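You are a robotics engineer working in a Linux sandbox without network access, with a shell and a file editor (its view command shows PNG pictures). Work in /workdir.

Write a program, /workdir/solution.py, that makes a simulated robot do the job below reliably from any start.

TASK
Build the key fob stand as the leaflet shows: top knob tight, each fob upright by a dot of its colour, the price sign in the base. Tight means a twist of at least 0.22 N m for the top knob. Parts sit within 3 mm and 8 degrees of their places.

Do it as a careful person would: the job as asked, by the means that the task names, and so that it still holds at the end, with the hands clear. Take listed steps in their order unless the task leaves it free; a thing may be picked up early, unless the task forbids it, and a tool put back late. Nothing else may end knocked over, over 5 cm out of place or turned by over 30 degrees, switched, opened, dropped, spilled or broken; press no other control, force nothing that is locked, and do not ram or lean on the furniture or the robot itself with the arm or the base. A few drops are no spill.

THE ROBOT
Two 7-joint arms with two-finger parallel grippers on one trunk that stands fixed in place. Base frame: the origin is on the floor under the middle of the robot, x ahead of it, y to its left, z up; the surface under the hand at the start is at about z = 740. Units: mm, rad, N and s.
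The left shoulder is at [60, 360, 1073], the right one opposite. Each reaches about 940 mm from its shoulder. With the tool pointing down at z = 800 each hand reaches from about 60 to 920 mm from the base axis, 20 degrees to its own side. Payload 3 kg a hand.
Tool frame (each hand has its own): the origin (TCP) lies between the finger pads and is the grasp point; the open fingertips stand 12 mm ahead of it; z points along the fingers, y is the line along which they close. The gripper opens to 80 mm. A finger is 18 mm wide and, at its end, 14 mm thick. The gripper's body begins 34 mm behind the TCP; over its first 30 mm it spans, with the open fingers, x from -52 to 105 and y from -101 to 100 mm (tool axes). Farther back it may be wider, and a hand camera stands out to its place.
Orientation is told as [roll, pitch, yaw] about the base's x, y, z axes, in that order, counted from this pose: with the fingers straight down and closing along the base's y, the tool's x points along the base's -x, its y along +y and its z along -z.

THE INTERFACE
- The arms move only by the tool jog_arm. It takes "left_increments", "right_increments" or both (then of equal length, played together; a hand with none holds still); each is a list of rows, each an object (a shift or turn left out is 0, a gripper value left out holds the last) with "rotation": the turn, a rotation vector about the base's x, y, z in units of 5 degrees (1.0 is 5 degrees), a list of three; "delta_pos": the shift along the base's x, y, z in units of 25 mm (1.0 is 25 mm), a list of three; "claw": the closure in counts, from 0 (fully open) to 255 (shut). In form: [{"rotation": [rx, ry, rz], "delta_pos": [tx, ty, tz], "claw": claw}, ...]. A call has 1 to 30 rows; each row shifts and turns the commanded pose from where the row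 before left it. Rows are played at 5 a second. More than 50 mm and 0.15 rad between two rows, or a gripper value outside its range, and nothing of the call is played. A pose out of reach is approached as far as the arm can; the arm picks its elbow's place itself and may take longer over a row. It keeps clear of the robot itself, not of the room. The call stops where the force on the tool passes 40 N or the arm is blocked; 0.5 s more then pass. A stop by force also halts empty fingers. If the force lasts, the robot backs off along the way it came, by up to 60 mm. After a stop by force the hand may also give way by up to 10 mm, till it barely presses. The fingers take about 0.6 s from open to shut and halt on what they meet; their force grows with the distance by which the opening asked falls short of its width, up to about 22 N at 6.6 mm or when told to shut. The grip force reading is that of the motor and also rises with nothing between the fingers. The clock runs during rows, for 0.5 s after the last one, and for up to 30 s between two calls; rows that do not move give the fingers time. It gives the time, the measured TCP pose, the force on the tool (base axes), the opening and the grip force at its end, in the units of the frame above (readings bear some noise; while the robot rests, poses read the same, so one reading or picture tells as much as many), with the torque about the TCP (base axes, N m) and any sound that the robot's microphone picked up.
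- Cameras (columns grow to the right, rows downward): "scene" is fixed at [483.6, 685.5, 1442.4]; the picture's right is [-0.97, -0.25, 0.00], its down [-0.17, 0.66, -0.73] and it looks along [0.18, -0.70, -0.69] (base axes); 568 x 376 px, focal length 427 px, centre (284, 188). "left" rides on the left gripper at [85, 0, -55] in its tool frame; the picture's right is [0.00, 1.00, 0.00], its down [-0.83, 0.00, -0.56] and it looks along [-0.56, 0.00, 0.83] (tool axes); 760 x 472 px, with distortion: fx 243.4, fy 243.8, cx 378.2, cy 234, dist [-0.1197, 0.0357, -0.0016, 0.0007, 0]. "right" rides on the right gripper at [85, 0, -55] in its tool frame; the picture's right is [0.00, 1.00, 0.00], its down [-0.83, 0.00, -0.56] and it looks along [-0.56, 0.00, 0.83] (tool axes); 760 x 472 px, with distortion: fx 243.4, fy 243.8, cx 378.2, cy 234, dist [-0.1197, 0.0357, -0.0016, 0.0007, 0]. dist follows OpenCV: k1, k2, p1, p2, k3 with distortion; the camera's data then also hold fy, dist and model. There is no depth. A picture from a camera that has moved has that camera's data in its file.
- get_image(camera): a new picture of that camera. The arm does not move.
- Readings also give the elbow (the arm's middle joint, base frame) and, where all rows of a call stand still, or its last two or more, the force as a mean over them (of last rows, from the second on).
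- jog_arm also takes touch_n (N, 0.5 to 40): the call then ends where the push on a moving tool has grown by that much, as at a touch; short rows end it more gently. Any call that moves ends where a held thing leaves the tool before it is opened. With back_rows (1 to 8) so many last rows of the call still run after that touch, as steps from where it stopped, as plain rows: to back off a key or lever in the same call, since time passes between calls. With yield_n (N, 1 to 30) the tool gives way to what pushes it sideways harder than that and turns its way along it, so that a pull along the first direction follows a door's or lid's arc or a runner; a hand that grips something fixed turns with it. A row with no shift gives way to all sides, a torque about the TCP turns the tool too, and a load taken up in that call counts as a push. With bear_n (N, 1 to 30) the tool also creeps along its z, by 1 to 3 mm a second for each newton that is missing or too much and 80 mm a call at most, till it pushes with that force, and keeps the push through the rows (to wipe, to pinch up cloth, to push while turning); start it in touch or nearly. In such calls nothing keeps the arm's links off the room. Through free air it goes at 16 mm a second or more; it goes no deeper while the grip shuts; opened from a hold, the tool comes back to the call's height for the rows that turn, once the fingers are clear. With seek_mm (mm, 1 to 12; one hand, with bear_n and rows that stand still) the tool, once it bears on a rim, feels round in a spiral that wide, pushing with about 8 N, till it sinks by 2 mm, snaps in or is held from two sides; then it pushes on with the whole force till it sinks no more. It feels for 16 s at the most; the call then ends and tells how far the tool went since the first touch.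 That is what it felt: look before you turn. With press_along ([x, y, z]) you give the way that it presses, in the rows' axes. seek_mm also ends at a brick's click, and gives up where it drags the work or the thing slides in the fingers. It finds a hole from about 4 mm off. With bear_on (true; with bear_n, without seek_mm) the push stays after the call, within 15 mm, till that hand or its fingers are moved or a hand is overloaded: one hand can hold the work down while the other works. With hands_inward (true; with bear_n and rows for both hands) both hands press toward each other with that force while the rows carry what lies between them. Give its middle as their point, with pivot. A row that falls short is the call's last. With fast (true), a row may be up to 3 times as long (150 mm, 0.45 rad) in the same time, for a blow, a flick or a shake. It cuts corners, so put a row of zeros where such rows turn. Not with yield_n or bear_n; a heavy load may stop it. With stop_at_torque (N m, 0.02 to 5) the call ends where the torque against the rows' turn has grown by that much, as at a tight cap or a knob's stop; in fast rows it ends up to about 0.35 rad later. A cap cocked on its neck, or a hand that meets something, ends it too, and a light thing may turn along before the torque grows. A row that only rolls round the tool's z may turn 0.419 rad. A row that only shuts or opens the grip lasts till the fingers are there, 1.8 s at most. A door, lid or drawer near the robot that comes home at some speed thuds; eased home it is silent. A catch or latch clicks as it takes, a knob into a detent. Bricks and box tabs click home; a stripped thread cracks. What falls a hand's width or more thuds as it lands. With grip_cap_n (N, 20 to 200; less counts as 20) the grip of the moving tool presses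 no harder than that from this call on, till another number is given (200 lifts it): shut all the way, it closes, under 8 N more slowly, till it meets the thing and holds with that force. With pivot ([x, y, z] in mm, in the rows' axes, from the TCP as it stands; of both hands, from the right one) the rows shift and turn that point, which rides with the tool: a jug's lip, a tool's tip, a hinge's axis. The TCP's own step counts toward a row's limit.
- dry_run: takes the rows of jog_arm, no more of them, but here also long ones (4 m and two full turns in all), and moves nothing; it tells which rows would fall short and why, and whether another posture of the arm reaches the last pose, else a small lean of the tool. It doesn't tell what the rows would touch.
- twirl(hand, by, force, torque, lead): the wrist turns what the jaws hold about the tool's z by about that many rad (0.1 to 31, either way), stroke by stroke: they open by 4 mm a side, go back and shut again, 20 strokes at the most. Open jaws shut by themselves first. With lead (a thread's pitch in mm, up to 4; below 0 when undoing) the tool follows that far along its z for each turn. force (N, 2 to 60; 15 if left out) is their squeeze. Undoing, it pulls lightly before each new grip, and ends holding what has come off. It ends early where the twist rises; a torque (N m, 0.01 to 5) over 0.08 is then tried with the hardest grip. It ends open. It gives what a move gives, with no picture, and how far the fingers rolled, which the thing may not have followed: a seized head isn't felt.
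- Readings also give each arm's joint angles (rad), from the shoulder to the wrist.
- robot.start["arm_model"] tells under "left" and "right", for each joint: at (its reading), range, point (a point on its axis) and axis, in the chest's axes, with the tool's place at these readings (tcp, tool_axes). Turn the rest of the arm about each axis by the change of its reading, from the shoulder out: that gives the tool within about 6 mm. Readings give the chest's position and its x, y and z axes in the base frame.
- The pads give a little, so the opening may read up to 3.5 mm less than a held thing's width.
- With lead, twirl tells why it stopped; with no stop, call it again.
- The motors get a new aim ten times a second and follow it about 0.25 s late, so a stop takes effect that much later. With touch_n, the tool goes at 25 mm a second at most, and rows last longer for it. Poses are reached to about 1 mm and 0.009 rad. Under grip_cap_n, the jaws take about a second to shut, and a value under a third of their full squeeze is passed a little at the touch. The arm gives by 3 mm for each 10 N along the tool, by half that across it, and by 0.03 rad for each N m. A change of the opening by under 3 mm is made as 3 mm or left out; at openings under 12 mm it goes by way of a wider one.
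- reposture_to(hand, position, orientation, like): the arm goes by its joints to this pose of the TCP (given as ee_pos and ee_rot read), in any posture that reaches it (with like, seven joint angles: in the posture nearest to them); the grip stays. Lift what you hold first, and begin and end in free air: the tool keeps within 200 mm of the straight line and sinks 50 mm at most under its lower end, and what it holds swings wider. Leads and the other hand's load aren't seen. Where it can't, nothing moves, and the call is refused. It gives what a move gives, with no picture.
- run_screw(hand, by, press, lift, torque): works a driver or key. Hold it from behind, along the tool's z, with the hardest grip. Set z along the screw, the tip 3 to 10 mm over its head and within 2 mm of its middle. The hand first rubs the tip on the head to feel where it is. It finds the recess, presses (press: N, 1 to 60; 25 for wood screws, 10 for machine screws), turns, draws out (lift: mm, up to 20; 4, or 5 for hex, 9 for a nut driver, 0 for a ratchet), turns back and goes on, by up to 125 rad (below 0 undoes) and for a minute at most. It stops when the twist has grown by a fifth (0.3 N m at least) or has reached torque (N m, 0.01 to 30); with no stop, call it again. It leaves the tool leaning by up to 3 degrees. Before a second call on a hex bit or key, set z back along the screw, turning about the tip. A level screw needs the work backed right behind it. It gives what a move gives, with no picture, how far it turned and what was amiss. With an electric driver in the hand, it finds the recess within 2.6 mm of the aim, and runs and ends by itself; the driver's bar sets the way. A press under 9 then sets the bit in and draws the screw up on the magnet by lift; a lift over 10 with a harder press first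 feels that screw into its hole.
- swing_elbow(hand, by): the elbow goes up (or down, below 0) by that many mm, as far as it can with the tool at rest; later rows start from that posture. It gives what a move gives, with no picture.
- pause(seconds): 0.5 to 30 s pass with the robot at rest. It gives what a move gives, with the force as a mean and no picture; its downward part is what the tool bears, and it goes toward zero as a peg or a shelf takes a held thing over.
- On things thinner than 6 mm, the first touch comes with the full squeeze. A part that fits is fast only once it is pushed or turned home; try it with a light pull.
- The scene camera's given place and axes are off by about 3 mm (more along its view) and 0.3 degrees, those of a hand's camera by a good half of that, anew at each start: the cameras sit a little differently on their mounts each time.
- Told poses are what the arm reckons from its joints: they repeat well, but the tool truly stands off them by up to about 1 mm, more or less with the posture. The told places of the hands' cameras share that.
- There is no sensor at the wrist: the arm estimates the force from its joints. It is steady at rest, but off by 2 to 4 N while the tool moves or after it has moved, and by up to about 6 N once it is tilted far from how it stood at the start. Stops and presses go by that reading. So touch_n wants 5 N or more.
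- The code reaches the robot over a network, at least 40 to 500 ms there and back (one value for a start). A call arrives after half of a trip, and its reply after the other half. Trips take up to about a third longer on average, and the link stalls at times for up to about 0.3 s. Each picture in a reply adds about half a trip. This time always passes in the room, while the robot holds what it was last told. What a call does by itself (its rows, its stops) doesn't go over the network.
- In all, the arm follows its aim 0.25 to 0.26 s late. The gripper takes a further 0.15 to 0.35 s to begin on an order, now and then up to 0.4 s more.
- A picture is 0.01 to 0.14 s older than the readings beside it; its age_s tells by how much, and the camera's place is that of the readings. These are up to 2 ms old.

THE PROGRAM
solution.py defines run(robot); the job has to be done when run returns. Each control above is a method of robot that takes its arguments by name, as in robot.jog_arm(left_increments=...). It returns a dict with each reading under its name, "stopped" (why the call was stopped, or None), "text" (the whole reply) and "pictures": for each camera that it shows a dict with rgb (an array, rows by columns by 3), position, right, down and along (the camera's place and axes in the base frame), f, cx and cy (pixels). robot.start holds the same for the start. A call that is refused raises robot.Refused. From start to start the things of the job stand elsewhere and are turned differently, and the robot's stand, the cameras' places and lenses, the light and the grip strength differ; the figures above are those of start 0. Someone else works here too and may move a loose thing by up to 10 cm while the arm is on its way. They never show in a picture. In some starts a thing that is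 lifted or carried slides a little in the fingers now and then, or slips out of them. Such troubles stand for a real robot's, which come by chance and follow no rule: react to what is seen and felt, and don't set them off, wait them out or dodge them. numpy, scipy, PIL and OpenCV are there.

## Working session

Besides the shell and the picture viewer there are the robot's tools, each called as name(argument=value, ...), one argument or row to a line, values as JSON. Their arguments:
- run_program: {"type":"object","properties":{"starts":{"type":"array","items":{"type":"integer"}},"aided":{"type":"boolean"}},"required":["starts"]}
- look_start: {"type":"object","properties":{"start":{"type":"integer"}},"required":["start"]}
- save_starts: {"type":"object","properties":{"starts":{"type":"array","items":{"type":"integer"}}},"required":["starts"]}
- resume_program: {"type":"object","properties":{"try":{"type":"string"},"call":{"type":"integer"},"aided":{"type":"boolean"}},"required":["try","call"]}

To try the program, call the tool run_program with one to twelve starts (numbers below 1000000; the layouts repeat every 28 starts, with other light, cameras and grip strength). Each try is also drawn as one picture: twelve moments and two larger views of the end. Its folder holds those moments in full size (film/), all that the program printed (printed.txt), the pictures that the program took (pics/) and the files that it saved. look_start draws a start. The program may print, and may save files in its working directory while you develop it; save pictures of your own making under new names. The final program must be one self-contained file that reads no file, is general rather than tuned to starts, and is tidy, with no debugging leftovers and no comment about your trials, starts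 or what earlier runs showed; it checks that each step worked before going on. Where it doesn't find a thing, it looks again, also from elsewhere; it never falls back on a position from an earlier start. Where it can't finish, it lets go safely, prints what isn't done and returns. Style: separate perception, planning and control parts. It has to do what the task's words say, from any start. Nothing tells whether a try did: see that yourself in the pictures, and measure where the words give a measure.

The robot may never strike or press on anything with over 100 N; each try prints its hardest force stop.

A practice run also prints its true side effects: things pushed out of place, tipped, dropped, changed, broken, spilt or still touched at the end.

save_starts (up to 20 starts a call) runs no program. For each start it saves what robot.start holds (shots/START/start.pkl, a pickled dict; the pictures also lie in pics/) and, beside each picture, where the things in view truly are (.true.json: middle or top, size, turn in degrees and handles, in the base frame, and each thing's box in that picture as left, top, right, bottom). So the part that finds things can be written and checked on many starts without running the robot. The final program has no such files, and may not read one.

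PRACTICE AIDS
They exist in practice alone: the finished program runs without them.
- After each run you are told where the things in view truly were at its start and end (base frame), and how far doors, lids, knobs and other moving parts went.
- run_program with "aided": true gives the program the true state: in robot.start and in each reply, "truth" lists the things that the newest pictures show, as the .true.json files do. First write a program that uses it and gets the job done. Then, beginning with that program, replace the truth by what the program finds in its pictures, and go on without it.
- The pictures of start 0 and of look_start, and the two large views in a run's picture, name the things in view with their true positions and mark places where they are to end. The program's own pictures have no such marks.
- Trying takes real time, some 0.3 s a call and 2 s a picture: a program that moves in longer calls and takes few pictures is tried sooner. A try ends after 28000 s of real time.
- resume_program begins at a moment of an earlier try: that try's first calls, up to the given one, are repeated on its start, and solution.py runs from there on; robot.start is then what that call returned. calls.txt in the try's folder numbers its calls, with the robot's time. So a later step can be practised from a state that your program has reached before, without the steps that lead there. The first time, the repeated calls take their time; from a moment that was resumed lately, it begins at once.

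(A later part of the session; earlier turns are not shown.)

```bash
cd /workdir; cat src/b_perception.py
```

```text
# =============================================================================
# Perception
# =============================================================================

CELL = 3.0
SIGHTED, SUPPORTED = 0.42, 0.38
RESTING_BONUS = 0.06    # a part is likelier to lie or stand than to lean
ROUGH, FINE = (2.5, 2.5, 1, 0.2, 0.2, 2.5), (1, 1, 0.4, 0.1, 0.1, 1.5)    # how far a thing may be off
WORK_AREA = (330.0, 1140.0, -690.0, 750.0)
TONE_WEIGHTS = np.array([1 / 0.45, 1 / 0.08, 1 / 0.1], np.float32)


def camera_pose(picture):
    left, _, right = np.linalg.svd(np.array([picture["right"], picture["down"], picture["along"]], float))
    pose = shift(*picture["position"])
    pose[:3, :3] = (left @ right).T
    return pose


class View:
    """One picture of a hand camera, with the hand that took it."""

    def __init__(self, picture, hand, mount_error=np.zeros(3), table_tone=np.zeros(3)):
        pose = camera_pose(picture)
        self.axes = pose[:3, :3].T
        self.origin = pose[:3, 3] + hand.pose[:3, :3] @ mount_error
        self.focal = np.array([picture["f"], picture.get("fy", picture["f"])])
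        self.centre = np.array([picture["cx"], picture["cy"]])
        self.distortion = np.array(picture.get("dist", np.zeros(5)), float)
        self.hand = hand
        self.rgb = cv2.GaussianBlur(np.asarray(picture["rgb"], np.float32), (0, 0), 0.6)
        self.table_tone = np.float32(table_tone)

    def project(self, points):
        """Pixel of each point; points that the lens cannot see land far outside the picture."""
        local = (points - self.origin) @ self.axes.T
        depth = np.maximum(local[..., 2], 1.0)
        x, y = np.clip(local[..., 0] / depth, -9, 9), np.clip(local[..., 1] / depth, -9, 9)
        k1, k2, p1, p2, k3 = self.distortion
        r2 = x * x + y * y
        gain = 1 + r2 * (k1 + r2 * (k2 + r2 * k3))
        bent = np.stack([x * gain + 2 * p1 * x * y + p2 * (r2 + 2 * x * x),
                         y * gain + 2 * p2 * x * y + p1 * (r2 + 2 * y * y)], -1)
        return bent * self.focal + self.centre

    def shows(self, pixels, border=3):
        rows, columns = self.rgb.shape[:2]
        return np.all((pixels > border) & (pixels < np.array([columns, rows]) - 1 - border), axis=-1)

    def tones(self, rgb):
        red, green, blue = np.moveaxis(np.log(np.maximum(rgb, 0) + 4), -1, 0)
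        return np.stack([(red + green + blue) / 3, red - green, green - blue], -1) - self.table_tone

    @cached_property
    def colour_odds(self):
        """For each colour, how likely each pixel is to show it."""
        tones = self.tones(self.rgb)
        odds = np.array([(1 + length((tones - mean) / spread) ** 2 / 8) ** -5
                         for mean, spread in zip(TONE_MEANS, TONE_SPREADS)])
        odds /= odds.sum(0) + 0.002
        odds[[COLOURS.index("walnut"), COLOURS.index("beech")]] += odds[HOLLOW]
        return odds

    def render(self, bodies, colours=()):
        """Pictures of how far away the bodies are, and of where they show each colour; both a little wide."""
        rows, columns = self.rgb.shape[:2]
        pixels = np.stack(np.meshgrid(np.arange(1, columns + 1, 3), np.arange(1, rows + 1, 3)), -1)
        flat = cv2.undistortPoints(((pixels - self.centre) / self.focal).reshape(-1, 1, 2), np.eye(3), self.distortion)
        scene = Scene(bodies)
        depth, solid = scene.cast(self.origin, unit(np.c_[flat[:, 0], np.ones(len(flat))]) @ self.axes)
        nearness, *shown = (ndimage.maximum_filter(np.float32(layer).reshape(pixels.shape[:2]), 3)
                            .repeat(3, 0).repeat(3, 1)[:rows, :columns]
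                            for layer in [-depth] + [scene.colours[solid] == colour for colour in colours])
        return -nearness, shown

    @cached_property
    def behind_hand(self):
        return np.uint8(np.isfinite(self.render([self.hand])[0]))


class Camera:
    """A hand's camera. It learns how it sits on its mount from the finger pads that it sees."""

    def __init__(self, picture, tool):
        self.to_tool = inverse(camera_pose(picture)) @ tool
        self.mount_error, self.table_tone = np.zeros(3), np.zeros(3)

    def view(self, picture, opening):
        hand = make_hand(opening, camera_pose(picture) @ self.to_tool)
        return View(picture, hand, self.mount_error, self.table_tone)

    def calibrate(self, shots):
        """`shots` are pictures of the table, each with the opening of the fingers."""
        errors, tones = [], []
        for picture, opening in shots:
            pads = make_pads(opening, camera_pose(picture) @ self.to_tool)
            view = View(picture, Body("no hand", [], pose=pads.pose))
            pose, support = fit(pads, [view], [], (4, 4, 4, 0, 0, 0), pads.pose)
            errors.append((support, -apply(inverse(pads.pose), pose[:3, 3])))
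            xs, ys = np.mgrid[520:900:6, -200:200:6]
            pixels = view.project(np.stack([xs, ys + 0.6 * view.origin[1], np.full(xs.shape, TABLE_Z)], -1))
            tones.append(view.tones(sample(view.rgb, pixels))[view.shows(pixels)])
        best = max(support for support, _ in errors)
        self.mount_error = np.median([error for support, error in errors if support >= 0.85 * best], 0)
        tones = np.vstack(tones)
        self.table_tone = np.percentile(tones, 30, axis=0)
        for _ in range(5):
            apart = length(tones[:, 1:] - self.table_tone[1:])
            self.table_tone = np.median(tones[apart <= np.percentile(apart, 40)], 0)


def sample(image, pixels, how=cv2.INTER_LINEAR):
    return cv2.remap(image, pixels.astype(np.float32), None, how, borderMode=cv2.BORDER_REPLICATE)


@dataclass
class Edges:
    """Points on a model's visible edges, and the edges of the picture found across each of them."""
    points: np.ndarray
    gradient: np.ndarray    # pixels across the edge for each mm that the point moves
    offsets: np.ndarray     # of the three likeliest picture edges, in pixels
    quality: np.ndarray     # 0 to 1: how well their change of colour agrees with the model's


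def visible_edges(view, bodies, scene):
    """Points and tangents of the edges with a different colour on each side, and those colours."""
    points, tangents = [], []
    for body in bodies:
        eye = apply(inverse(body.pose), view.origin)
        for solid in body.solids:
            if solid.colour != UNKNOWN:
                local, along = solid.edges(3 * length(eye - solid.frame[:3, 3]) / view.focal[0], eye)
                points.append(apply(body.pose, local))
                tangents.append(along @ body.pose[:3, :3].T)
    points, tangents = np.vstack(points), np.vstack(tangents)
    sight, distance = unit(points - view.origin), length(points - view.origin)
    across = unit(np.cross(tangents, sight))
    rays = sight + np.array([-2, -0.2, 0.2, 2])[:, None, None] * across / view.focal[0]
    depth, solid = (found.reshape(4, -1) for found in scene.cast(view.origin, unit(rays).reshape(-1, 3)))
    colour = scene.colours[solid]
    keep = (view.shows(view.project(points), 8) & (colour != UNKNOWN).all(0) & (depth[1:3].min(0) > distance - 4)
            & (colour[0] == colour[1]) & (colour[1] != colour[2]) & (colour[2] == colour[3]))
    return points[keep], tangents[keep], colour[0, keep], colour[3, keep]


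def measure_edges(view, bodies, scene, reach):
    """Looks up to `reach` mm to either side of each visible edge of the bodies."""
    points, tangents, before, after = visible_edges(view, bodies, scene)
    if not len(points):
        return Edges(*[np.zeros((0, 3))] * 4)
    pixels = view.project(points)
    along = unit(view.project(points + 0.1 * tangents) - pixels)
    normal = np.c_[along[:, 1], -along[:, 0]]
    gradient = np.stack([((view.project(points + 0.1 * axis) - pixels) * normal).sum(1) * 10
                         for axis in np.eye(3)], 1)
    span = np.ceil(np.clip(reach * np.percentile(length(gradient), 80), 3, 30)) + 2
    steps = np.arange(-span, span + 0.1, 0.5)
    line = pixels[:, None] + steps[:, None] * normal[:, None]
    profile = np.mean([sample(view.rgb, line + aside * along[:, None], cv2.INTER_CUBIC) for aside in (-1, 0, 1)], 0)
    slope = length(profile[:, 4:-2] - profile[:, 2:-4])
    low, middle, high = slope[:, :-2], slope[:, 1:-1], slope[:, 2:]
    offsets = steps[4:-4] + 0.25 * (low - high) / np.minimum(low + high - 2 * middle, -1e-6)
    tones = view.tones(profile) * TONE_WEIGHTS
    wanted = (TONE_MEANS[after] - TONE_MEANS[before]) * TONE_WEIGHTS
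    agreement = np.einsum("nsc,nc->ns", tones[:, 8:] - tones[:, :-8], wanted / (wanted ** 2).sum(1)[:, None])
    peak = middle >= ndimage.maximum_filter1d(slope, 7, axis=1)[:, 1:-1]
    quality = np.clip(agreement / 0.45, 0, 1) ** 2 * peak * (middle > 2)
    best = np.argsort(np.abs(steps[4:-4]) * 0.3 / span - quality, axis=1)[:, :3]
    quality = np.take_along_axis(quality, best, 1)
    return Edges(points, gradient, np.take_along_axis(offsets, best, 1) * (quality > 0), quality)


def solve_edges(edges, frame, spread, so_far, window):
    """The small motion, in `frame`, that lays the model's edges on those found, and how well each lies."""
    pull = edges.gradient @ frame[:3, :3]
    jacobian = np.c_[pull, np.radians(np.cross(apply(inverse(frame), edges.points), pull))]
    prior = np.diag(1 / np.maximum(spread, 1e-3) ** 2)
    step, weight = np.zeros(6), np.zeros(len(pull))
    for width in np.geomspace(max(window, 0.6), 0.6, 12):
        miss = (edges.offsets - (jacobian @ step)[:, None]) / width
        likely = edges.quality * np.exp(-0.5 * miss ** 2)
        likely /= likely.sum(1, keepdims=True) + 0.1
        weight, trust = likely.sum(1), 1 / max(width, 1.0) ** 2
        step = np.linalg.solve(trust * jacobian.T @ (weight[:, None] * jacobian) + prior,
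                               trust * jacobian.T @ (likely * edges.offsets).sum(1) - prior @ so_far)
    return step, weight


def fit(body, views, others, spread, frame=None):
    """Fits a body and its riders to the pictures, without moving it.

    `spread` tells how far it may be off along and about the axes of `frame` (by default those of
    the base, at the body). Gives the pose and the share of the visible edges that bear it out.
    """
    family, start, spread = body.family(), body.pose, np.array(spread, float)
    frame = shift(*start[:3, 3]) if frame is None else frame
    others = [other for other in others if other not in family]
    total, reach, weight = np.zeros(6), 2 * spread[:3].max() + 1, ()
    for _ in range(5):
        found = [measure_edges(view, family, Scene(family + others + [view.hand]), reach) for view in views]
        edges = Edges(*(np.vstack([getattr(one, name) for one in found]) for name in Edges.__annotations__))
        if len(edges.points) < 8:
            weight = ()
            break
        step, weight = solve_edges(edges, frame, spread, total, reach * np.median(length(edges.gradient)) / 2)
        total += step
        body.move_to(frame @ motion(total) @ inverse(frame) @ start)
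        reach = max(reach / 3, 1.5)
        if length(step) < 0.25:
            break
    pose = body.pose
    body.move_to(start)
    return pose, float(np.mean(weight)) if len(weight) else 0.0


class TopView:
    """Several pictures laid over one grid of the table, at any height."""

    def __init__(self, views, area=WORK_AREA, cell=CELL):
        self.views, self.cell = views, cell
        self.grid = np.stack(np.mgrid[area[0]:area[1]:cell, area[2]:area[3]:cell], -1)
        self._sights, self._layers = {}, {}

    def sights(self, z):
        """For each picture: the pixel of each cell, its distance, and whether it is in sight."""
        if z not in self._sights:
            points = np.dstack([self.grid, np.full(self.grid.shape[:2], z)])
            self._sights[z] = []
            for view in self.views:
                pixels = np.float32(view.project(points))
                seen = view.shows(pixels) & (sample(view.behind_hand, pixels, cv2.INTER_NEAREST) == 0)
                self._sights[z].append((view, pixels, np.float32(length(points - view.origin)), seen))
        return self._sights[z]

    def layer(self, z, colour):
        """How likely each cell at that height is to be of that colour, and how likely not to be."""
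        if (z, colour) not in self._layers:
            total, weights, least = 0.0, 1e-6, 1.0
            for view, pixels, distance, seen in self.sights(z):
                odds, weight = sample(view.colour_odds[colour], pixels), seen * (300 / distance) ** 3
                total, weights = total + weight * odds, weights + weight
                least = np.where(seen, np.minimum(least, odds), least)
            self._layers[z, colour] = np.float32(total / weights), np.float32(1 - (least + total / weights) / 2)
        return self._layers[z, colour]

    def probes(self, body):
        """Cells, counted from the body's origin: a group within each of its colours, and one around it."""
        scene, origin = Scene(body.family()), body.pose[:3, 3]
        span = int((length(scene.centres - origin) + length(scene.half)).max() / self.cell) + 4
        cells = np.stack(np.mgrid[-span:span + 1, -span:span + 1], -1)
        rays = unit(np.dstack([cells * self.cell, np.full(cells.shape[:2], -1e5)])).reshape(-1, 3)
        depth, solid = scene.cast(origin + 1e5 * UP, rays)
        level = 4 * np.round(np.maximum(scene.centres[solid, 2], origin[2] + 1e5 + depth * rays[:, 2] - 4) / 4)
        gap, nearest = ndimage.distance_transform_edt(solid.reshape(cells.shape[:2]) < 0, self.cell, True, True)
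        colour, level = (a.reshape(gap.shape)[tuple(nearest)] for a in (scene.colours[solid], level))

        def choose(mask, outside):
            chosen = tuple(np.random.default_rng(0).permutation(np.argwhere(mask))[:20].T)
            return [(*probe, outside) for probe in zip(cells[chosen], level[chosen], colour[chosen])]

        within = []
        for one in set(colour.ravel()) - {UNKNOWN, *HOLLOW}:
            inset = ndimage.distance_transform_edt((colour == one) & (gap == 0))
            within.append(choose((inset > 0) & (np.abs(inset - min(2, inset.max())) < 0.7), False))
        return within, choose((np.abs(gap - 6) < 2) & (colour != UNKNOWN), True)

    def vote(self, probes):
        total = np.zeros(self.grid.shape[:2], np.float32)
        rows, columns = total.shape
        for (down, right), z, colour, outside in probes:
            total[max(-down, 0):max(rows - down, 0), max(-right, 0):max(columns - right, 0)] += \
                self.layer(z, colour)[outside][max(down, 0):max(rows + down, 0), max(right, 0):max(columns + right, 0)]
        return total / len(probes)

    def proposals(self, body, attitudes):
        """The likeliest poses of the body: one of the attitudes, shifted over the table."""
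        start = body.pose
        best, choice = np.zeros(self.grid.shape[:2]), np.zeros(self.grid.shape[:2], int)
        for index, attitude in enumerate(attitudes):
< truncated lines 280-293 >
...):
            body.move_to(pose)
            if len(found) < count and not (others and Scene(others).covers(body.middle)):
                pose, support = fit(body, self.views, others, (4, 4, 0, 0, 0, 5))
                found.append((np.sqrt(score * support), pose))
        body.move_to(start)
        return sorted(found, key=lambda sighting: -sighting[0])

    def clutter(self, bodies):
        """How high each cell may be filled by things that are neither the table nor these bodies."""
        depths = [view.render(bodies)[0] for view in self.views]
        levels = (3, 12, 24, 36, 48, 66, 90, 130, 190, 280)
        height, filled = np.zeros(self.grid.shape[:2]), np.ones(self.grid.shape[:2], bool)
        for level, above in zip(levels, levels[1:]):
            strange, plain = 0, 0
            for (view, pixels, distance, seen), depth in zip(self.sights(TABLE_Z + level), depths):
                known = sample(depth, pixels, cv2.INTER_NEAREST)
                odd = np.isinf(known) & (sample(view.colour_odds[PLAIN].sum(0), pixels) < 0.5)
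                strange, plain = strange + (seen & odd), plain + (seen & ~odd & (known > distance))
            solid = ndimage.binary_opening((strange >= 2) & (4 * plain < strange))
            filled &= ndimage.binary_closing(solid, iterations=2) | solid
            height[filled] = above
        return height


def skin(body):
    """Points spread evenly over a body, counted from its middle, with the way they face and their colours."""
    scene = Scene([replace(body, pose=shift(z=-body.height / 2))])
    size = max(body.height / 2, *body.solids[0].half)
    square = np.mgrid[-size:size:body.solids[0].half[1] / 3.5, -size:size:body.solids[0].half[1] / 3.5].reshape(2, -1).T + 1
    found = []
    for axis, side in itertools.product(range(3), (-1, 1)):
        normal = side * np.eye(3)[axis]
        rays = unit(np.insert(square, axis, 0, 1) - 1e4 * normal)
        depth, solid = scene.cast(1e4 * normal, rays)
        found += [(1e4 * normal + reach * ray, normal, colour) for reach, ray, colour in zip(depth, rays, scene.colours[solid])
                  if np.isfinite(reach) and colour != UNKNOWN]
    return tuple(map(np.array, zip(*found)))


class Hunt:
    """Looks for a part, in any attitude, where the pictures show colours that nothing else explains."""

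    def __init__(self, part, views, others):
        self.part, self.views, self.others = part, views, others
        self.points, self.normals, colours = skin(part)
        self.palette, self.colours = np.unique(colours, return_inverse=True)
        self.layers = []
        for view in views:
            depth, explained = view.render(others + [view.hand], self.palette)
            self.layers.append((view, depth, view.colour_odds[self.palette] * (2 - np.array(explained)) - 1))

    def evidence(self, points, colours):
        """For each picture: from -1 to 1, whether it bears out these colours at the points; and the way to its camera."""
        for view, depth, gains in self.layers:
            pixels, sight = view.project(points), view.origin - points
            seen = view.shows(pixels)
            columns, rows = np.moveaxis(np.where(seen[..., None], pixels + 0.5, 0).astype(int), -1, 0)
            yield gains[colours, rows, columns] * (seen & (length(sight) < depth[rows, columns] + 4)), unit(sight)

    def scores(self, poses):
        """The area, in all pictures, that bears out each pose of the part's middle; and the whole area."""
        points, normals = placed(poses, self.points), self.normals @ poses[:, :3, :3].transpose(0, 2, 1)
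        score, area = 0.0, 0.0
        for gains, sight in self.evidence(points, self.colours):
            facing = np.maximum(np.einsum("npi,npi->np", normals, sight), 0)
            score = score + (facing * np.where(points[..., 2] < TABLE_Z - 3, -1, gains)).sum(1)
            area = area + facing.sum(1)
        return score, area

    def patches(self, area):
        """Points at which the pictures agree on a patch of the part's main colour."""
        levels = TABLE_Z + np.array([5, 12, 20, 30, 42, 54, 66, 82, 100, 125, 150, 175, 205])
        grid = np.stack(np.meshgrid(np.arange(*area[:2], 5), np.arange(*area[2:], 5), levels, indexing="ij"), -1)
        main = np.searchsorted(self.palette, self.part.solids[0].colour)
        votes = ndimage.gaussian_filter(sum(gains for gains, _ in self.evidence(grid, main)),
                                        (self.part.solids[0].half[1] / 14,) * 2 + (0,))
        peaks = (votes == ndimage.maximum_filter(votes, (13, 13, 5))) & (votes > max(0.4 * votes.max(), 0))
        return grid[peaks][np.argsort(-votes[peaks])[:4]]

    def climb(self, point):
        """The poses near this point that explain most, found by trial from many attitudes."""
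        random = np.random.default_rng(0)

        def jolted(poses, distance, angle):
            poses = poses.copy()
            poses[:, :3, 3] += random.normal(0, distance, (len(poses), 3))
            poses[:, :3, :3] @= Rotation.from_rotvec(random.normal(0, angle, (len(poses), 3)), degrees=True).as_matrix()
            return poses

        lying = [turn("y", 90) @ turn("z", roll) for roll in (0, 90)]
        poses = np.array([shift(*point) @ turn("z", heading) @ attitude
                          for heading in range(0, 360, 3) for attitude in (np.eye(4), *lying)])
        poses = np.vstack([jolted(poses, 7, 5), jolted(poses, 7, 30)])
        for count, size in zip(np.geomspace(60, 6, 24).astype(int), np.geomspace(5, 0.5, 24)):
            poses = poses[np.argsort(-self.scores(poses)[0])[:count]]
            trials = np.array([poses] + [jolted(poses, size, 3 * size) for _ in range(240 // count)])
            best = self.scores(trials.reshape(-1, 4, 4))[0].reshape(-1, count).argmax(0)
            poses = trials[best, np.arange(count)]
        return poses

    def proposals(self, area):
        for poses in map(self.climb, self.patches(area)):
            score, whole = self.scores(poses)
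            poses = poses[score > 0.2 * whole] @ shift(z=-self.part.height / 2)
            if self.part.symmetry == 90:
                poses = [pose @ turn("z", angle) for pose in poses[:1] for angle in range(0, 90, 8)]
            yield from poses

    def sighting(self, pose, spread):
        """The pose as fitted to the pictures, after a score from 0 to 1."""
        trial = replace(self.part, pose=pose, riders=[])
        pose, support = fit(trial, self.views, self.others, spread, shift(*trial.middle))
        score, whole = self.scores((pose @ shift(z=trial.height / 2))[None])
        return float(np.sqrt(max(score[0] / whole[0], 0) * support)), pose


def righted(part, pose, square=False):
    """A round part gets a level y axis and, if it may, its top end up. `square` makes its steepest axis plumb."""
    axes = pose[:3, :3]
    if not part.symmetry:
        axis = axes[:, 2] * (-1 if part.reversible and axes[2, 2] < 0 else 1)
        across = unit(np.cross(UP, axis) + (0, 1e-6, 0))
        axes = np.c_[np.cross(across, axis), across, axis]
    if square:
        steepest = axes[:, np.argmax(np.abs(axes[2]))]
        axes = Rotation.align_vectors(UP, steepest * np.sign(steepest[2]))[0].as_matrix() @ axes
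    pose = shift(*apply(pose, UP * part.height / 2))
    pose[:3, :3] = axes
    return pose @ shift(z=-part.height / 2)


def standing(body):
    """The attitudes in which a body can stand on the table."""
    return [shift(z=TABLE_Z) @ turn("z", angle) for angle in np.arange(0, body.symmetry or 1, 6)]


def presence(body, views, others):
    """From 0 to 1: do the colours bear out that the body is there? None where it is out of sight."""
    others = [other for other in others if other is not body]
    points, with_it, without_it = body.surface(max(body.solids[0].half) / 7), [], []
    for view in views:
        pixels, rays = view.project(points), unit(points - view.origin)
        scenes = Scene(others + [view.hand, body]), Scene(others + [view.hand])
        there, gone = (scene.colours[scene.cast(view.origin, rays)[1]] for scene in scenes)
        telling = view.shows(pixels) & (there != gone) & (gone != UNKNOWN) & ~np.isin(there, [UNKNOWN, *HOLLOW])
        columns, rows = np.round(pixels[telling]).astype(int).T
        with_it.extend(view.colour_odds[there[telling], rows, columns])
        without_it.extend(view.colour_odds[gone[telling], rows, columns])
    return float(np.mean(np.array(with_it) > np.maximum(without_it, 0.2))) if len(with_it) >= 12 else None


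def outline(points):
    return cv2.convexHull(np.float32(points[:, :2]))[:, 0]


class Bench:
    """What is known of the things on the table."""

    def __init__(self):
        self.base, self.rack, self.holder = make_base(), make_rack(), make_holder()
        self.stack = [make_sleeve("short sleeve", "walnut", 20), make_tier("large tier", 190),
                      make_sleeve("long sleeve", "walnut", 54), make_tier("small tier", 112),
                      make_sleeve("orange sleeve", "orange", 44), make_knob()]
        self.knob, self.fobs, self.sign = self.stack[-1], list(self.rack.riders), self.holder.riders[0]
        self.parts = [*self.stack, *self.fobs, self.sign]
        self.bodies = [self.base, self.rack, self.holder, *self.parts]
        self.clutter = []       # outlines of strange things, each with the height of its top
        self.table = None       # an outline within which there surely is table

    def named(self, name):
        return next(body for body in self.bodies if body.name == name)

    def besides(self, body):
        family = body.family() if body else []
        return [other for other in self.bodies if other not in family]

    def host_of(self, body):
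        return next((host for host in self.bodies if body in host.riders), None)

    def whole_of(self, body):
        host = self.host_of(body)
        return self.whole_of(host) if host else body

    def set_host(self, body, host):
        for other in self.bodies:
            other.riders = [rider for rider in other.riders if rider is not body] + [body] * (other is host)

    def survey(self, views):
        """Finds all things, the big ones and the surest first; returns those that it cannot find."""
        top, found = TopView(views), []
        things = [self.base, self.rack, self.holder, *self.stack]
        for round_ones in (False, True):
            known = [body for thing in found for body in thing.family()]
            sightings = [(score, pose, body) for body in things if (body.symmetry == 0) == round_ones
                         for score, pose in top.sightings(body, standing(body), known)]
            for score, pose, body in sorted(sightings, key=lambda sighting: -sighting[0]):
                taken = any(length(pose[:3, 3] - other.pose[:3, 3]) < 28 for other in found)
                if score > SIGHTED and body not in found and not taken:
                    body.move_to(pose)
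                    found.append(body)
        if len(found) == len(things):
            self.table = outline(np.vstack([thing.surface(10) for thing in things]))
            self.map_clutter(views)
        return [thing for thing in things if thing not in found]

    def map_clutter(self, views):
        top = TopView(views, cell=6)
        heights = top.clutter(self.bodies)
        # A flat patch of strange colour looks tall as well, but a rack is set up with room for a hand.
        for body in [*self.fobs, self.sign]:
            heights[length(top.grid - body.pose[:2, 3]) < 135] = 0
        self.clutter = [(top.grid[contour[:, 0, 1], contour[:, 0, 0]], TABLE_Z + height)
                        for height in np.unique(heights[heights > 0])
                        for contour in cv2.findContours(np.uint8(heights >= height), cv2.RETR_EXTERNAL,
                                                        cv2.CHAIN_APPROX_SIMPLE)[0]]

    def refine(self, body, views, spread=ROUGH):
        """Measures a body that is about where it is thought to be; tells whether it is there."""
        pose, support = fit(body, views, self.bodies, spread)
        if support >= SUPPORTED:
            body.move_to(pose)
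        return support >= SUPPORTED

    def sits(self, part, views):
        """Whether a part is seen where it is thought to be."""
        pose, support = fit(part, views, self.bodies, (1, 1, 3, 1, 1, 2))
        return True

    def grip_seen(self, part, view, grip):
        """The grip as the picture shows it, or None where the part is too far off to be made out."""
        frame = levelled(view.hand.pose)
        pose, support = fit(part, [view], self.bodies, (0.3, 0.3, 3, 0.3, 0.3, 0.3), frame)
        swung, swung_support = fit(part, [view], self.bodies, (2, 0.3, 3, 0.3, 5, 0.5), frame)
        if swung_support > support + 0.15:
            pose, support = swung, swung_support
        offset, spin = step_between(part.pose, pose)
        if support < SUPPORTED:
            return None
        return inverse(pose) @ view.hand.pose if length(offset) > 2.5 or length(spin) > 2.5 else grip

    def search(self, body, views, around, radius):
        """Looks for a body around a point; tells whether it is found."""
        area = np.clip(np.repeat(around[:2], 2) + np.array([-1, 1, -1, 1]) * radius,
                       np.repeat(WORK_AREA[::2], 2), np.repeat(WORK_AREA[1::2], 2))
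        if body in self.parts:
            hunt, sightings = Hunt(body, views, self.besides(body)), []
            for pose in hunt.proposals(area):
                sightings.append(hunt.sighting(pose, (2, 2, 2, 6, 6, 6)))
                pose, _ = self.resting(body, righted(body, sightings[-1][1], square=True), 6)
                score, pose = hunt.sighting(pose, (2.5, 2.5, 0, 0, 0, 5))
                sightings.append((score + RESTING_BONUS, pose))
        else:
            sightings = TopView(views, area).sightings(body, standing(body), self.besides(body))
        score, pose = max(sightings + [(0, None)], key=lambda sighting: sighting[0])
        if score > SIGHTED:
            if body in self.parts:
                pose, host = self.resting(body, righted(body, pose), 0)
                self.set_host(body, host)
            body.move_to(pose)
        return score > SIGHTED

    def resting(self, part, pose, gap):
        """The pose brought up out of what is under the part, or down on it by at most `gap`; and what that is."""
        trial, floor, host = replace(part, pose=pose), TABLE_Z, None
        for other in self.besides(part):
            depth = Scene([other]).cast(trial.middle, -UP[None])[0][0]
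            if other.symmetry and not other.flat and depth < 40 and trial.middle[2] - depth > floor:
                floor, host = trial.middle[2] - depth, other
        height = trial.surface(4)[:, 2].min() - floor
        on_post = length((trial.middle - self.base.middle)[:2]) < 8
        return raised(pose, -height * (-5 < height < gap)), self.base if on_post else host
```

```bash
cd /workdir; sed -n 1,300p src/c_planning.py
```

```text
# =============================================================================
# Planning
# =============================================================================

TOOL_DOWN = np.diag([-1.0, 1.0, -1.0, 1.0])
FINGER_ROOM = 14.0      # the fingers open this much wider than what they take
UPRIGHT_REACH = 780.0   # from the shoulder, of an upright tool at the height of the knob
LOOSE_HEIGHT = 66.0     # an empty hand stays this high, as loose parts may have been moved
TIP_CLEARANCE = 0.5     # of the fingertips over what a thin part lies on
STAND_MOVE_COST = 30.0
STAND_LIFT = 12.0
STAND_SWEEP = 165.0     # free radius that the base needs to turn about its post


def tool_pose(position, yaw=0.0, pitch=0.0):
    """With a positive pitch the hand leans so that its camera is on top."""
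    return shift(*position) @ turn("z", yaw) @ turn("y", pitch) @ TOOL_DOWN


def lean_of(poses):
    """The shortest rotation from straight down to the way that the tool points."""
    pointing = poses[..., :3, 2]
    angle = np.arccos(np.clip(-pointing[..., 2:], -1, 1))
    return Rotation.from_rotvec(unit(np.cross(-UP, pointing)) * angle)


def at_least(pose, height):
    return raised(pose, max(height - pose[2, 3], 0))


def excess(value, start, scale):
    return (np.maximum(value - start, 0) / scale) ** 2


def ticks(first, second, spacing, below, above):
    """Evenly spaced values that take in the two given, and go on below and above them."""
    low, high = sorted((first, second))
    return np.r_[low - np.arange(below, 0, -spacing), np.linspace(low, high, int((high - low) / spacing) + 2),
                 high + np.arange(spacing, above + 1, spacing)]


def cheapest_way(costs, travel_costs, start, end):
    """The cheapest way from cell to cell of a grid; steps along its first two axes cost extra."""
    costs, travel_costs = np.float32(costs), np.float32(travel_costs)
    to_go, news = np.full_like(costs, np.inf), 0.0
    to_go[end] = 0
    while news < to_go[start]:
        in_place = ndimage.minimum_filter(to_go, (1, 1, 3, 3))
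        better = costs + np.minimum(in_place, ndimage.minimum_filter(in_place, (3, 3, 1, 1)) + travel_costs)
        news, to_go = better[better < to_go].min(initial=np.inf), np.minimum(to_go, better)
    steps = np.array(sorted(itertools.product((-1, 0, 1), repeat=4), key=np.count_nonzero))
    way = [start]
    while way[-1] != end:
        around = np.clip(way[-1] + steps, 0, np.array(costs.shape) - 1)
        way.append(tuple(around[np.argmin(to_go[tuple(around.T)] + travel_costs[way[-1]] * steps[:, :2].any(1))]))
    return np.array(way)


def thinned(spots, costs, count):
    """The cheapest spots that lie well apart."""
    chosen = []
    for spot in spots[np.argsort(costs)]:
        if len(chosen) < count and all(length(spot - other) > 45 for other in chosen):
            chosen.append(spot)
    return chosen


class Reach:
    """The posture that an arm takes for a tool pose with its elbow up, and ways between poses."""
    UPPER_ARM, FOREARM, FOREARM_KINK, WRIST_OFFSET, TOOL_LENGTH = 326.6, 392.8, np.radians(12.1), 88.0, 207.0

    def __init__(self, shoulder):
        self.shoulder = shoulder
        self.easy_yaw = -45.0 * np.sign(shoulder[1])

    def posture(self, poses):
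        """The strain of each pose (infinite where it is out of reach) and points along the forearm."""
        pointing = poses[:, :3, 2]
        flange = poses[:, :3, 3] - self.TOOL_LENGTH * pointing
        offset = ahead = lean_of(poses).apply(unit((flange - self.shoulder) * (1, 1, 0)))
        for _ in range(6):
            wrist = flange - self.WRIST_OFFSET * offset
            span = wrist - self.shoulder
            stretch = length(span)
            corner = (self.FOREARM ** 2 + stretch ** 2 - self.UPPER_ARM ** 2) / (2 * self.FOREARM * stretch)
            slope = np.arcsin(span[:, 2] / stretch) - np.arccos(np.clip(corner, -1, 1)) - self.FOREARM_KINK
            forearm = np.cos(slope)[:, None] * unit(span * (1, 1, 0)) + np.outer(np.sin(slope), UP)
            aside = forearm - (forearm * pointing).sum(1, keepdims=True) * pointing
            forward = (unit(aside) * ahead).sum(1)
            offset = unit(offset + unit(np.where(forward > -0.3, 1, -1)[:, None] * aside + 0.15 * ahead))
        camera_side = -poses[:, :3, 0]
        yaw = np.arctan2((np.cross(camera_side, offset) * pointing).sum(1), (camera_side * offset).sum(1))
        roll = np.abs(wrap(np.degrees(yaw) - self.easy_yaw))
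        spare = self.UPPER_ARM + self.FOREARM - stretch
        strain = (excess(-spare, -45, 25) + excess(roll, 90, 60)
                  + np.minimum(excess(-length(aside), -0.5, 0.2) + excess(-forward, -0.4, 0.4), 4))
        strain[(spare < 4) | (roll > 155) | (pointing[:, 2] > -0.4)] = np.inf
        limb = [flange] + [wrist - back * forearm for back in range(0, 300, 30)]
        return strain, np.stack(limb, 1)

    def coordinates(self, pose):
        """Position, lean and yaw; the yaw is counted so that the wrist's limit lies at its ends."""
        lean = lean_of(pose)
        easy = bearing(pose[:3, 3] - self.shoulder) + self.easy_yaw
        return np.r_[pose[:3, 3], lean.as_rotvec(degrees=True), easy + wrap(bearing(lean.inv().apply(-pose[:3, 0])) - easy)]

    @staticmethod
    def pose(coordinates):
        return motion(coordinates[:6]) @ tool_pose((0, 0, 0), coordinates[6])

    @staticmethod
    def swing(change):
        return length(change[3:6]) + abs(change[6])

    def between(self, start, end, stride, swing=7.5, eased=False):
        """Poses from one pose to another, at most `stride` mm and `swing` degrees apart."""
        first, change = self.coordinates(start), self.coordinates(end) - self.coordinates(start)
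        count = max(length(change[:3]) / stride, self.swing(change) / swing)
        if count < 1e-3:
            return []
        speeds = np.ones(int(np.ceil(count)))
        if eased and count > 0.3:
            speeds = np.r_[0.2, 0.6, speeds[1:], 0.6, 0.2]
        steps = first + np.outer(np.cumsum(speeds) / speeds.sum(), change)
        return [self.pose(step) for step in steps]


class Terrain:
    """A height map of all that stands on the table."""

    def __init__(self, bodies, clutter):
        self.known, self.clutter, self._maps = [], list(clutter), {}
        for body in bodies:
            for points in (apply(body.pose, solid.surface(8)) for solid in body.solids if not solid.is_mark):
                self.known.append((outline(points), points[:, 2].max()))

    def heights(self, margin, cluttered):
        if (margin, cluttered) not in self._maps:
            heights = np.full(np.diff(WORK_AREA)[::2].astype(int), TABLE_Z, np.float32)
            for corners, top in sorted(self.known + self.clutter * cluttered, key=lambda patch: patch[1]):
                cells = [np.int32(np.round(8 * (corners - WORK_AREA[::2])[:, ::-1]))]
                cv2.fillPoly(heights, cells, float(top), shift=3)
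                if margin:
                    cv2.polylines(heights, cells, True, float(top), int(2 * margin), shift=3)
            self._maps[margin, cluttered] = heights
        return self._maps[margin, cluttered]

    def depth(self, points, margin, cluttered=True):
        """How deep each set of points sticks in things that are grown sideways by the margin."""
        heights = self.heights(margin, cluttered)
        rows, columns = (np.clip((points[..., axis] + (0.5 - WORK_AREA[2 * axis])).astype(int), 0, size - 1)
                         for axis, size in enumerate(heights.shape))
        return (heights[rows, columns] - points[..., 2]).max(-1)


@lru_cache
def hand_points(opening, spacing):
    return make_hand(opening).surface(spacing)


@dataclass(eq=False)
class Seat:
    """A place for a part on its host, or on the table."""
    host: Body
    local: np.ndarray
    entry: float = 0.0      # this far above its seat the part begins to engage
    slides: bool = False    # on the post it may slide the rest of the way by itself
    cost: float = 0.0

    def pose(self, above=0.0):
        """On a host it is upright, and in line with the point of entry."""
        if not self.host:
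            return raised(self.local, above)
        return raised(levelled(self.host.pose @ self.local @ shift(z=self.entry)), above - self.entry)

    def holds(self, part):
        offset = part.pose[:3, 3] - self.pose()[:3, 3]
        return not part.tipped and length(offset[:2]) < 3 and -KNOB_THREAD - 3 < offset[2] < 3


@dataclass(eq=False)
class Hold:
    """A way for the fingers to hold a part."""
    pose: np.ndarray        # of the tool, in the part's frame
    width: float
    cost: float = 0.0
    final: bool = True      # it serves for setting the part in its seat
    shallow: bool = False   # the fingertips go down to what the part lies on
    room: float = FINGER_ROOM

    @property
    def opening(self):
        return min(self.width + self.room, 80)


@dataclass
class Transfer:
    """One way for one arm to take a part to a seat."""
    cost: float
    side: str
    part: Body
    hold: Hold
    seat: Seat
    twin: np.ndarray        # the part's turn on its seat
    drop: float = 0.0       # how far above the seat it has to be let go

    def pick_pose(self):
        return self.part.pose @ self.hold.pose

    def place_pose(self):
        return self.seat.pose(self.drop) @ self.twin @ self.hold.pose

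    def ready_pose(self):
        """Where the tool holds the part just above its seat."""
        return raised(self.place_pose(), self.seat.entry - self.drop + (STUD_TOP - POST_TOP + 10 if self.seat.slides else 15))


def twins(part):
    """The turns after which a part looks the same."""
    spins = [turn("z", angle) for angle in np.arange(0, 360, part.symmetry or 15)]
    return np.array(spins + [spin @ shift(z=part.height) @ turn("y", 180) for spin in spins] * part.reversible)


def holds_for(part):
    """The holds for a part, leaving out their twins. One that has tipped over needs more of them."""
    width, point = part.grip_width, part.grip_height * UP
    pitches = (-24, -22, -27, -18, -45) if part.flat else (0, 15, 30, 45, -15, -30)
    yaws = (0,) if part.flat else np.arange(0, part.symmetry or 15, 15)
    holds = [Hold(tool_pose(point, yaw, pitch), width, abs(pitch) / 150) for yaw in yaws for pitch in pitches]
    if not part.tipped or len(yaws) > 1:
        return holds
    half_thickness, side_top = part.solids[0].half[0], part.solids[0].frame[2, 3] + part.solids[0].half[2]

    def standoff(pitch):
        tip = 12 * abs(np.sin(np.radians(pitch))) + 9 * abs(np.cos(np.radians(pitch)))
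        return np.sign(pitch) * max(tip + (TIP_CLEARANCE if part.flat else 4) - half_thickness, 0)

    for pitch, room in itertools.product((-40, *range(-135, -29, 15), *range(30, 136, 15)), (FINGER_ROOM, 6)):
        for height in (side_top - (2 if part.flat else 8), side_top / 2):
            final = -45 <= pitch < 0 and height != side_top / 2
            holds.append(Hold(tool_pose((standoff(pitch), 0, height), 0, pitch), width, 1 + 3 * (room < FINGER_ROOM),
                              final, part.flat, room))
    if part.flat:
        holds += [Hold(tool_pose(point, 0, pitch), width, 0.5, pitch == -35) for pitch in (-35, *range(-90, 91, 30))]
        holds += [Hold(tool_pose(side_top * 0.8 * UP, 90, pitch), 2 * half_thickness, 6, False) for pitch in range(0, 360, 30)]
        lengthwise = shift(z=part.height / 2) @ turn("x", 90)
        holds += [Hold(lengthwise @ tool_pose((standoff(pitch), 0, 0), 0, pitch), part.height, 5, False, True)
                  for pitch in (*range(-135, -44, 15), *range(45, 136, 15))]
    return holds


def resting_attitudes(part):
    """Attitudes in which to set a part down, each with a cost. From a steep one it falls flat by itself."""
    headings = np.arange(0, part.symmetry or 1, 15)
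    attitudes = [] if part.flat else [(turn("z", heading), 0.0) for heading in headings]
    if part.flat or part.tipped and not part.symmetry:
        for heading, roll in itertools.product(range(0, 360, 20), (0, 55, -55) if part.flat else (0,)):
            attitude = turn("z", heading) @ turn("y", 90) @ turn("z", roll) @ shift(z=-part.height / 2)
            lowest = apply(attitude @ inverse(part.pose), part.surface(4))[:, 2].min()
            attitudes.append((raised(attitude, -lowest), abs(roll) / 3))
    return attitudes


def stack_seat(bench, part):
    foot = BASE_THICKNESS + sum(below.height for below in bench.stack[:bench.stack.index(part)])
    if part is bench.knob:
        return Seat(bench.base, shift(z=foot + KNOB_THREAD), STUD_TOP - foot - KNOB_THREAD)
    return Seat(bench.base, shift(z=foot), POST_TOP - foot, slides=True)


def all_seats(bench):
    """The seats for each kind of part."""
    seats = {part.name: [stack_seat(bench, part)] for part in bench.stack}
    for colour, (tier, distance, _, first) in FOB_PLACES.items():
        slot = shift(distance, 0, DISC_THICKNESS - SLOT_DEPTH)
        seats[f"{colour} fob"] = [Seat(bench.named(tier), turn("z", angle) @ slot, SLOT_DEPTH) for angle in range(first, 360, 90)]
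    return seats | {"sign": [Seat(bench.base, SIGN_SLOT, SLOT_DEPTH)]}


class Planner:
    """Chooses arms, grips, ways and places from what is known of the bench."""

    def __init__(self, bench, shoulders):
        self.bench = bench
        self.reach = {side: Reach(shoulder) for side, shoulder in shoulders.items()}

    def terrain(self, without=None):
        return Terrain(self.bench.besides(without), self.bench.clutter)

    def rate(self, poses, opening, terrain, rise=40.0):
        """For each arm, the cost of working at each pose and above it; infinite where it cannot."""
        costs = {side: np.full(poses.shape[:-2], np.inf) for side in self.reach}
        usable = (poses[..., 2, 2] < -0.4) & (np.abs(poses[..., 2, 1]) < 0.4)
        if not usable.any():
            return costs
        poses = poses[usable]
        hand = placed(poses, hand_points(opening, 8))
        crowding = sum(np.clip((terrain.depth(hand, margin) + 4) / 12, 0, 1) * weight
                       for margin, weight in ((4, 4.0), (12, 1.5), (25, 0.7)))
        crowding[terrain.depth(hand, 0, False) >= 0] = np.inf
```

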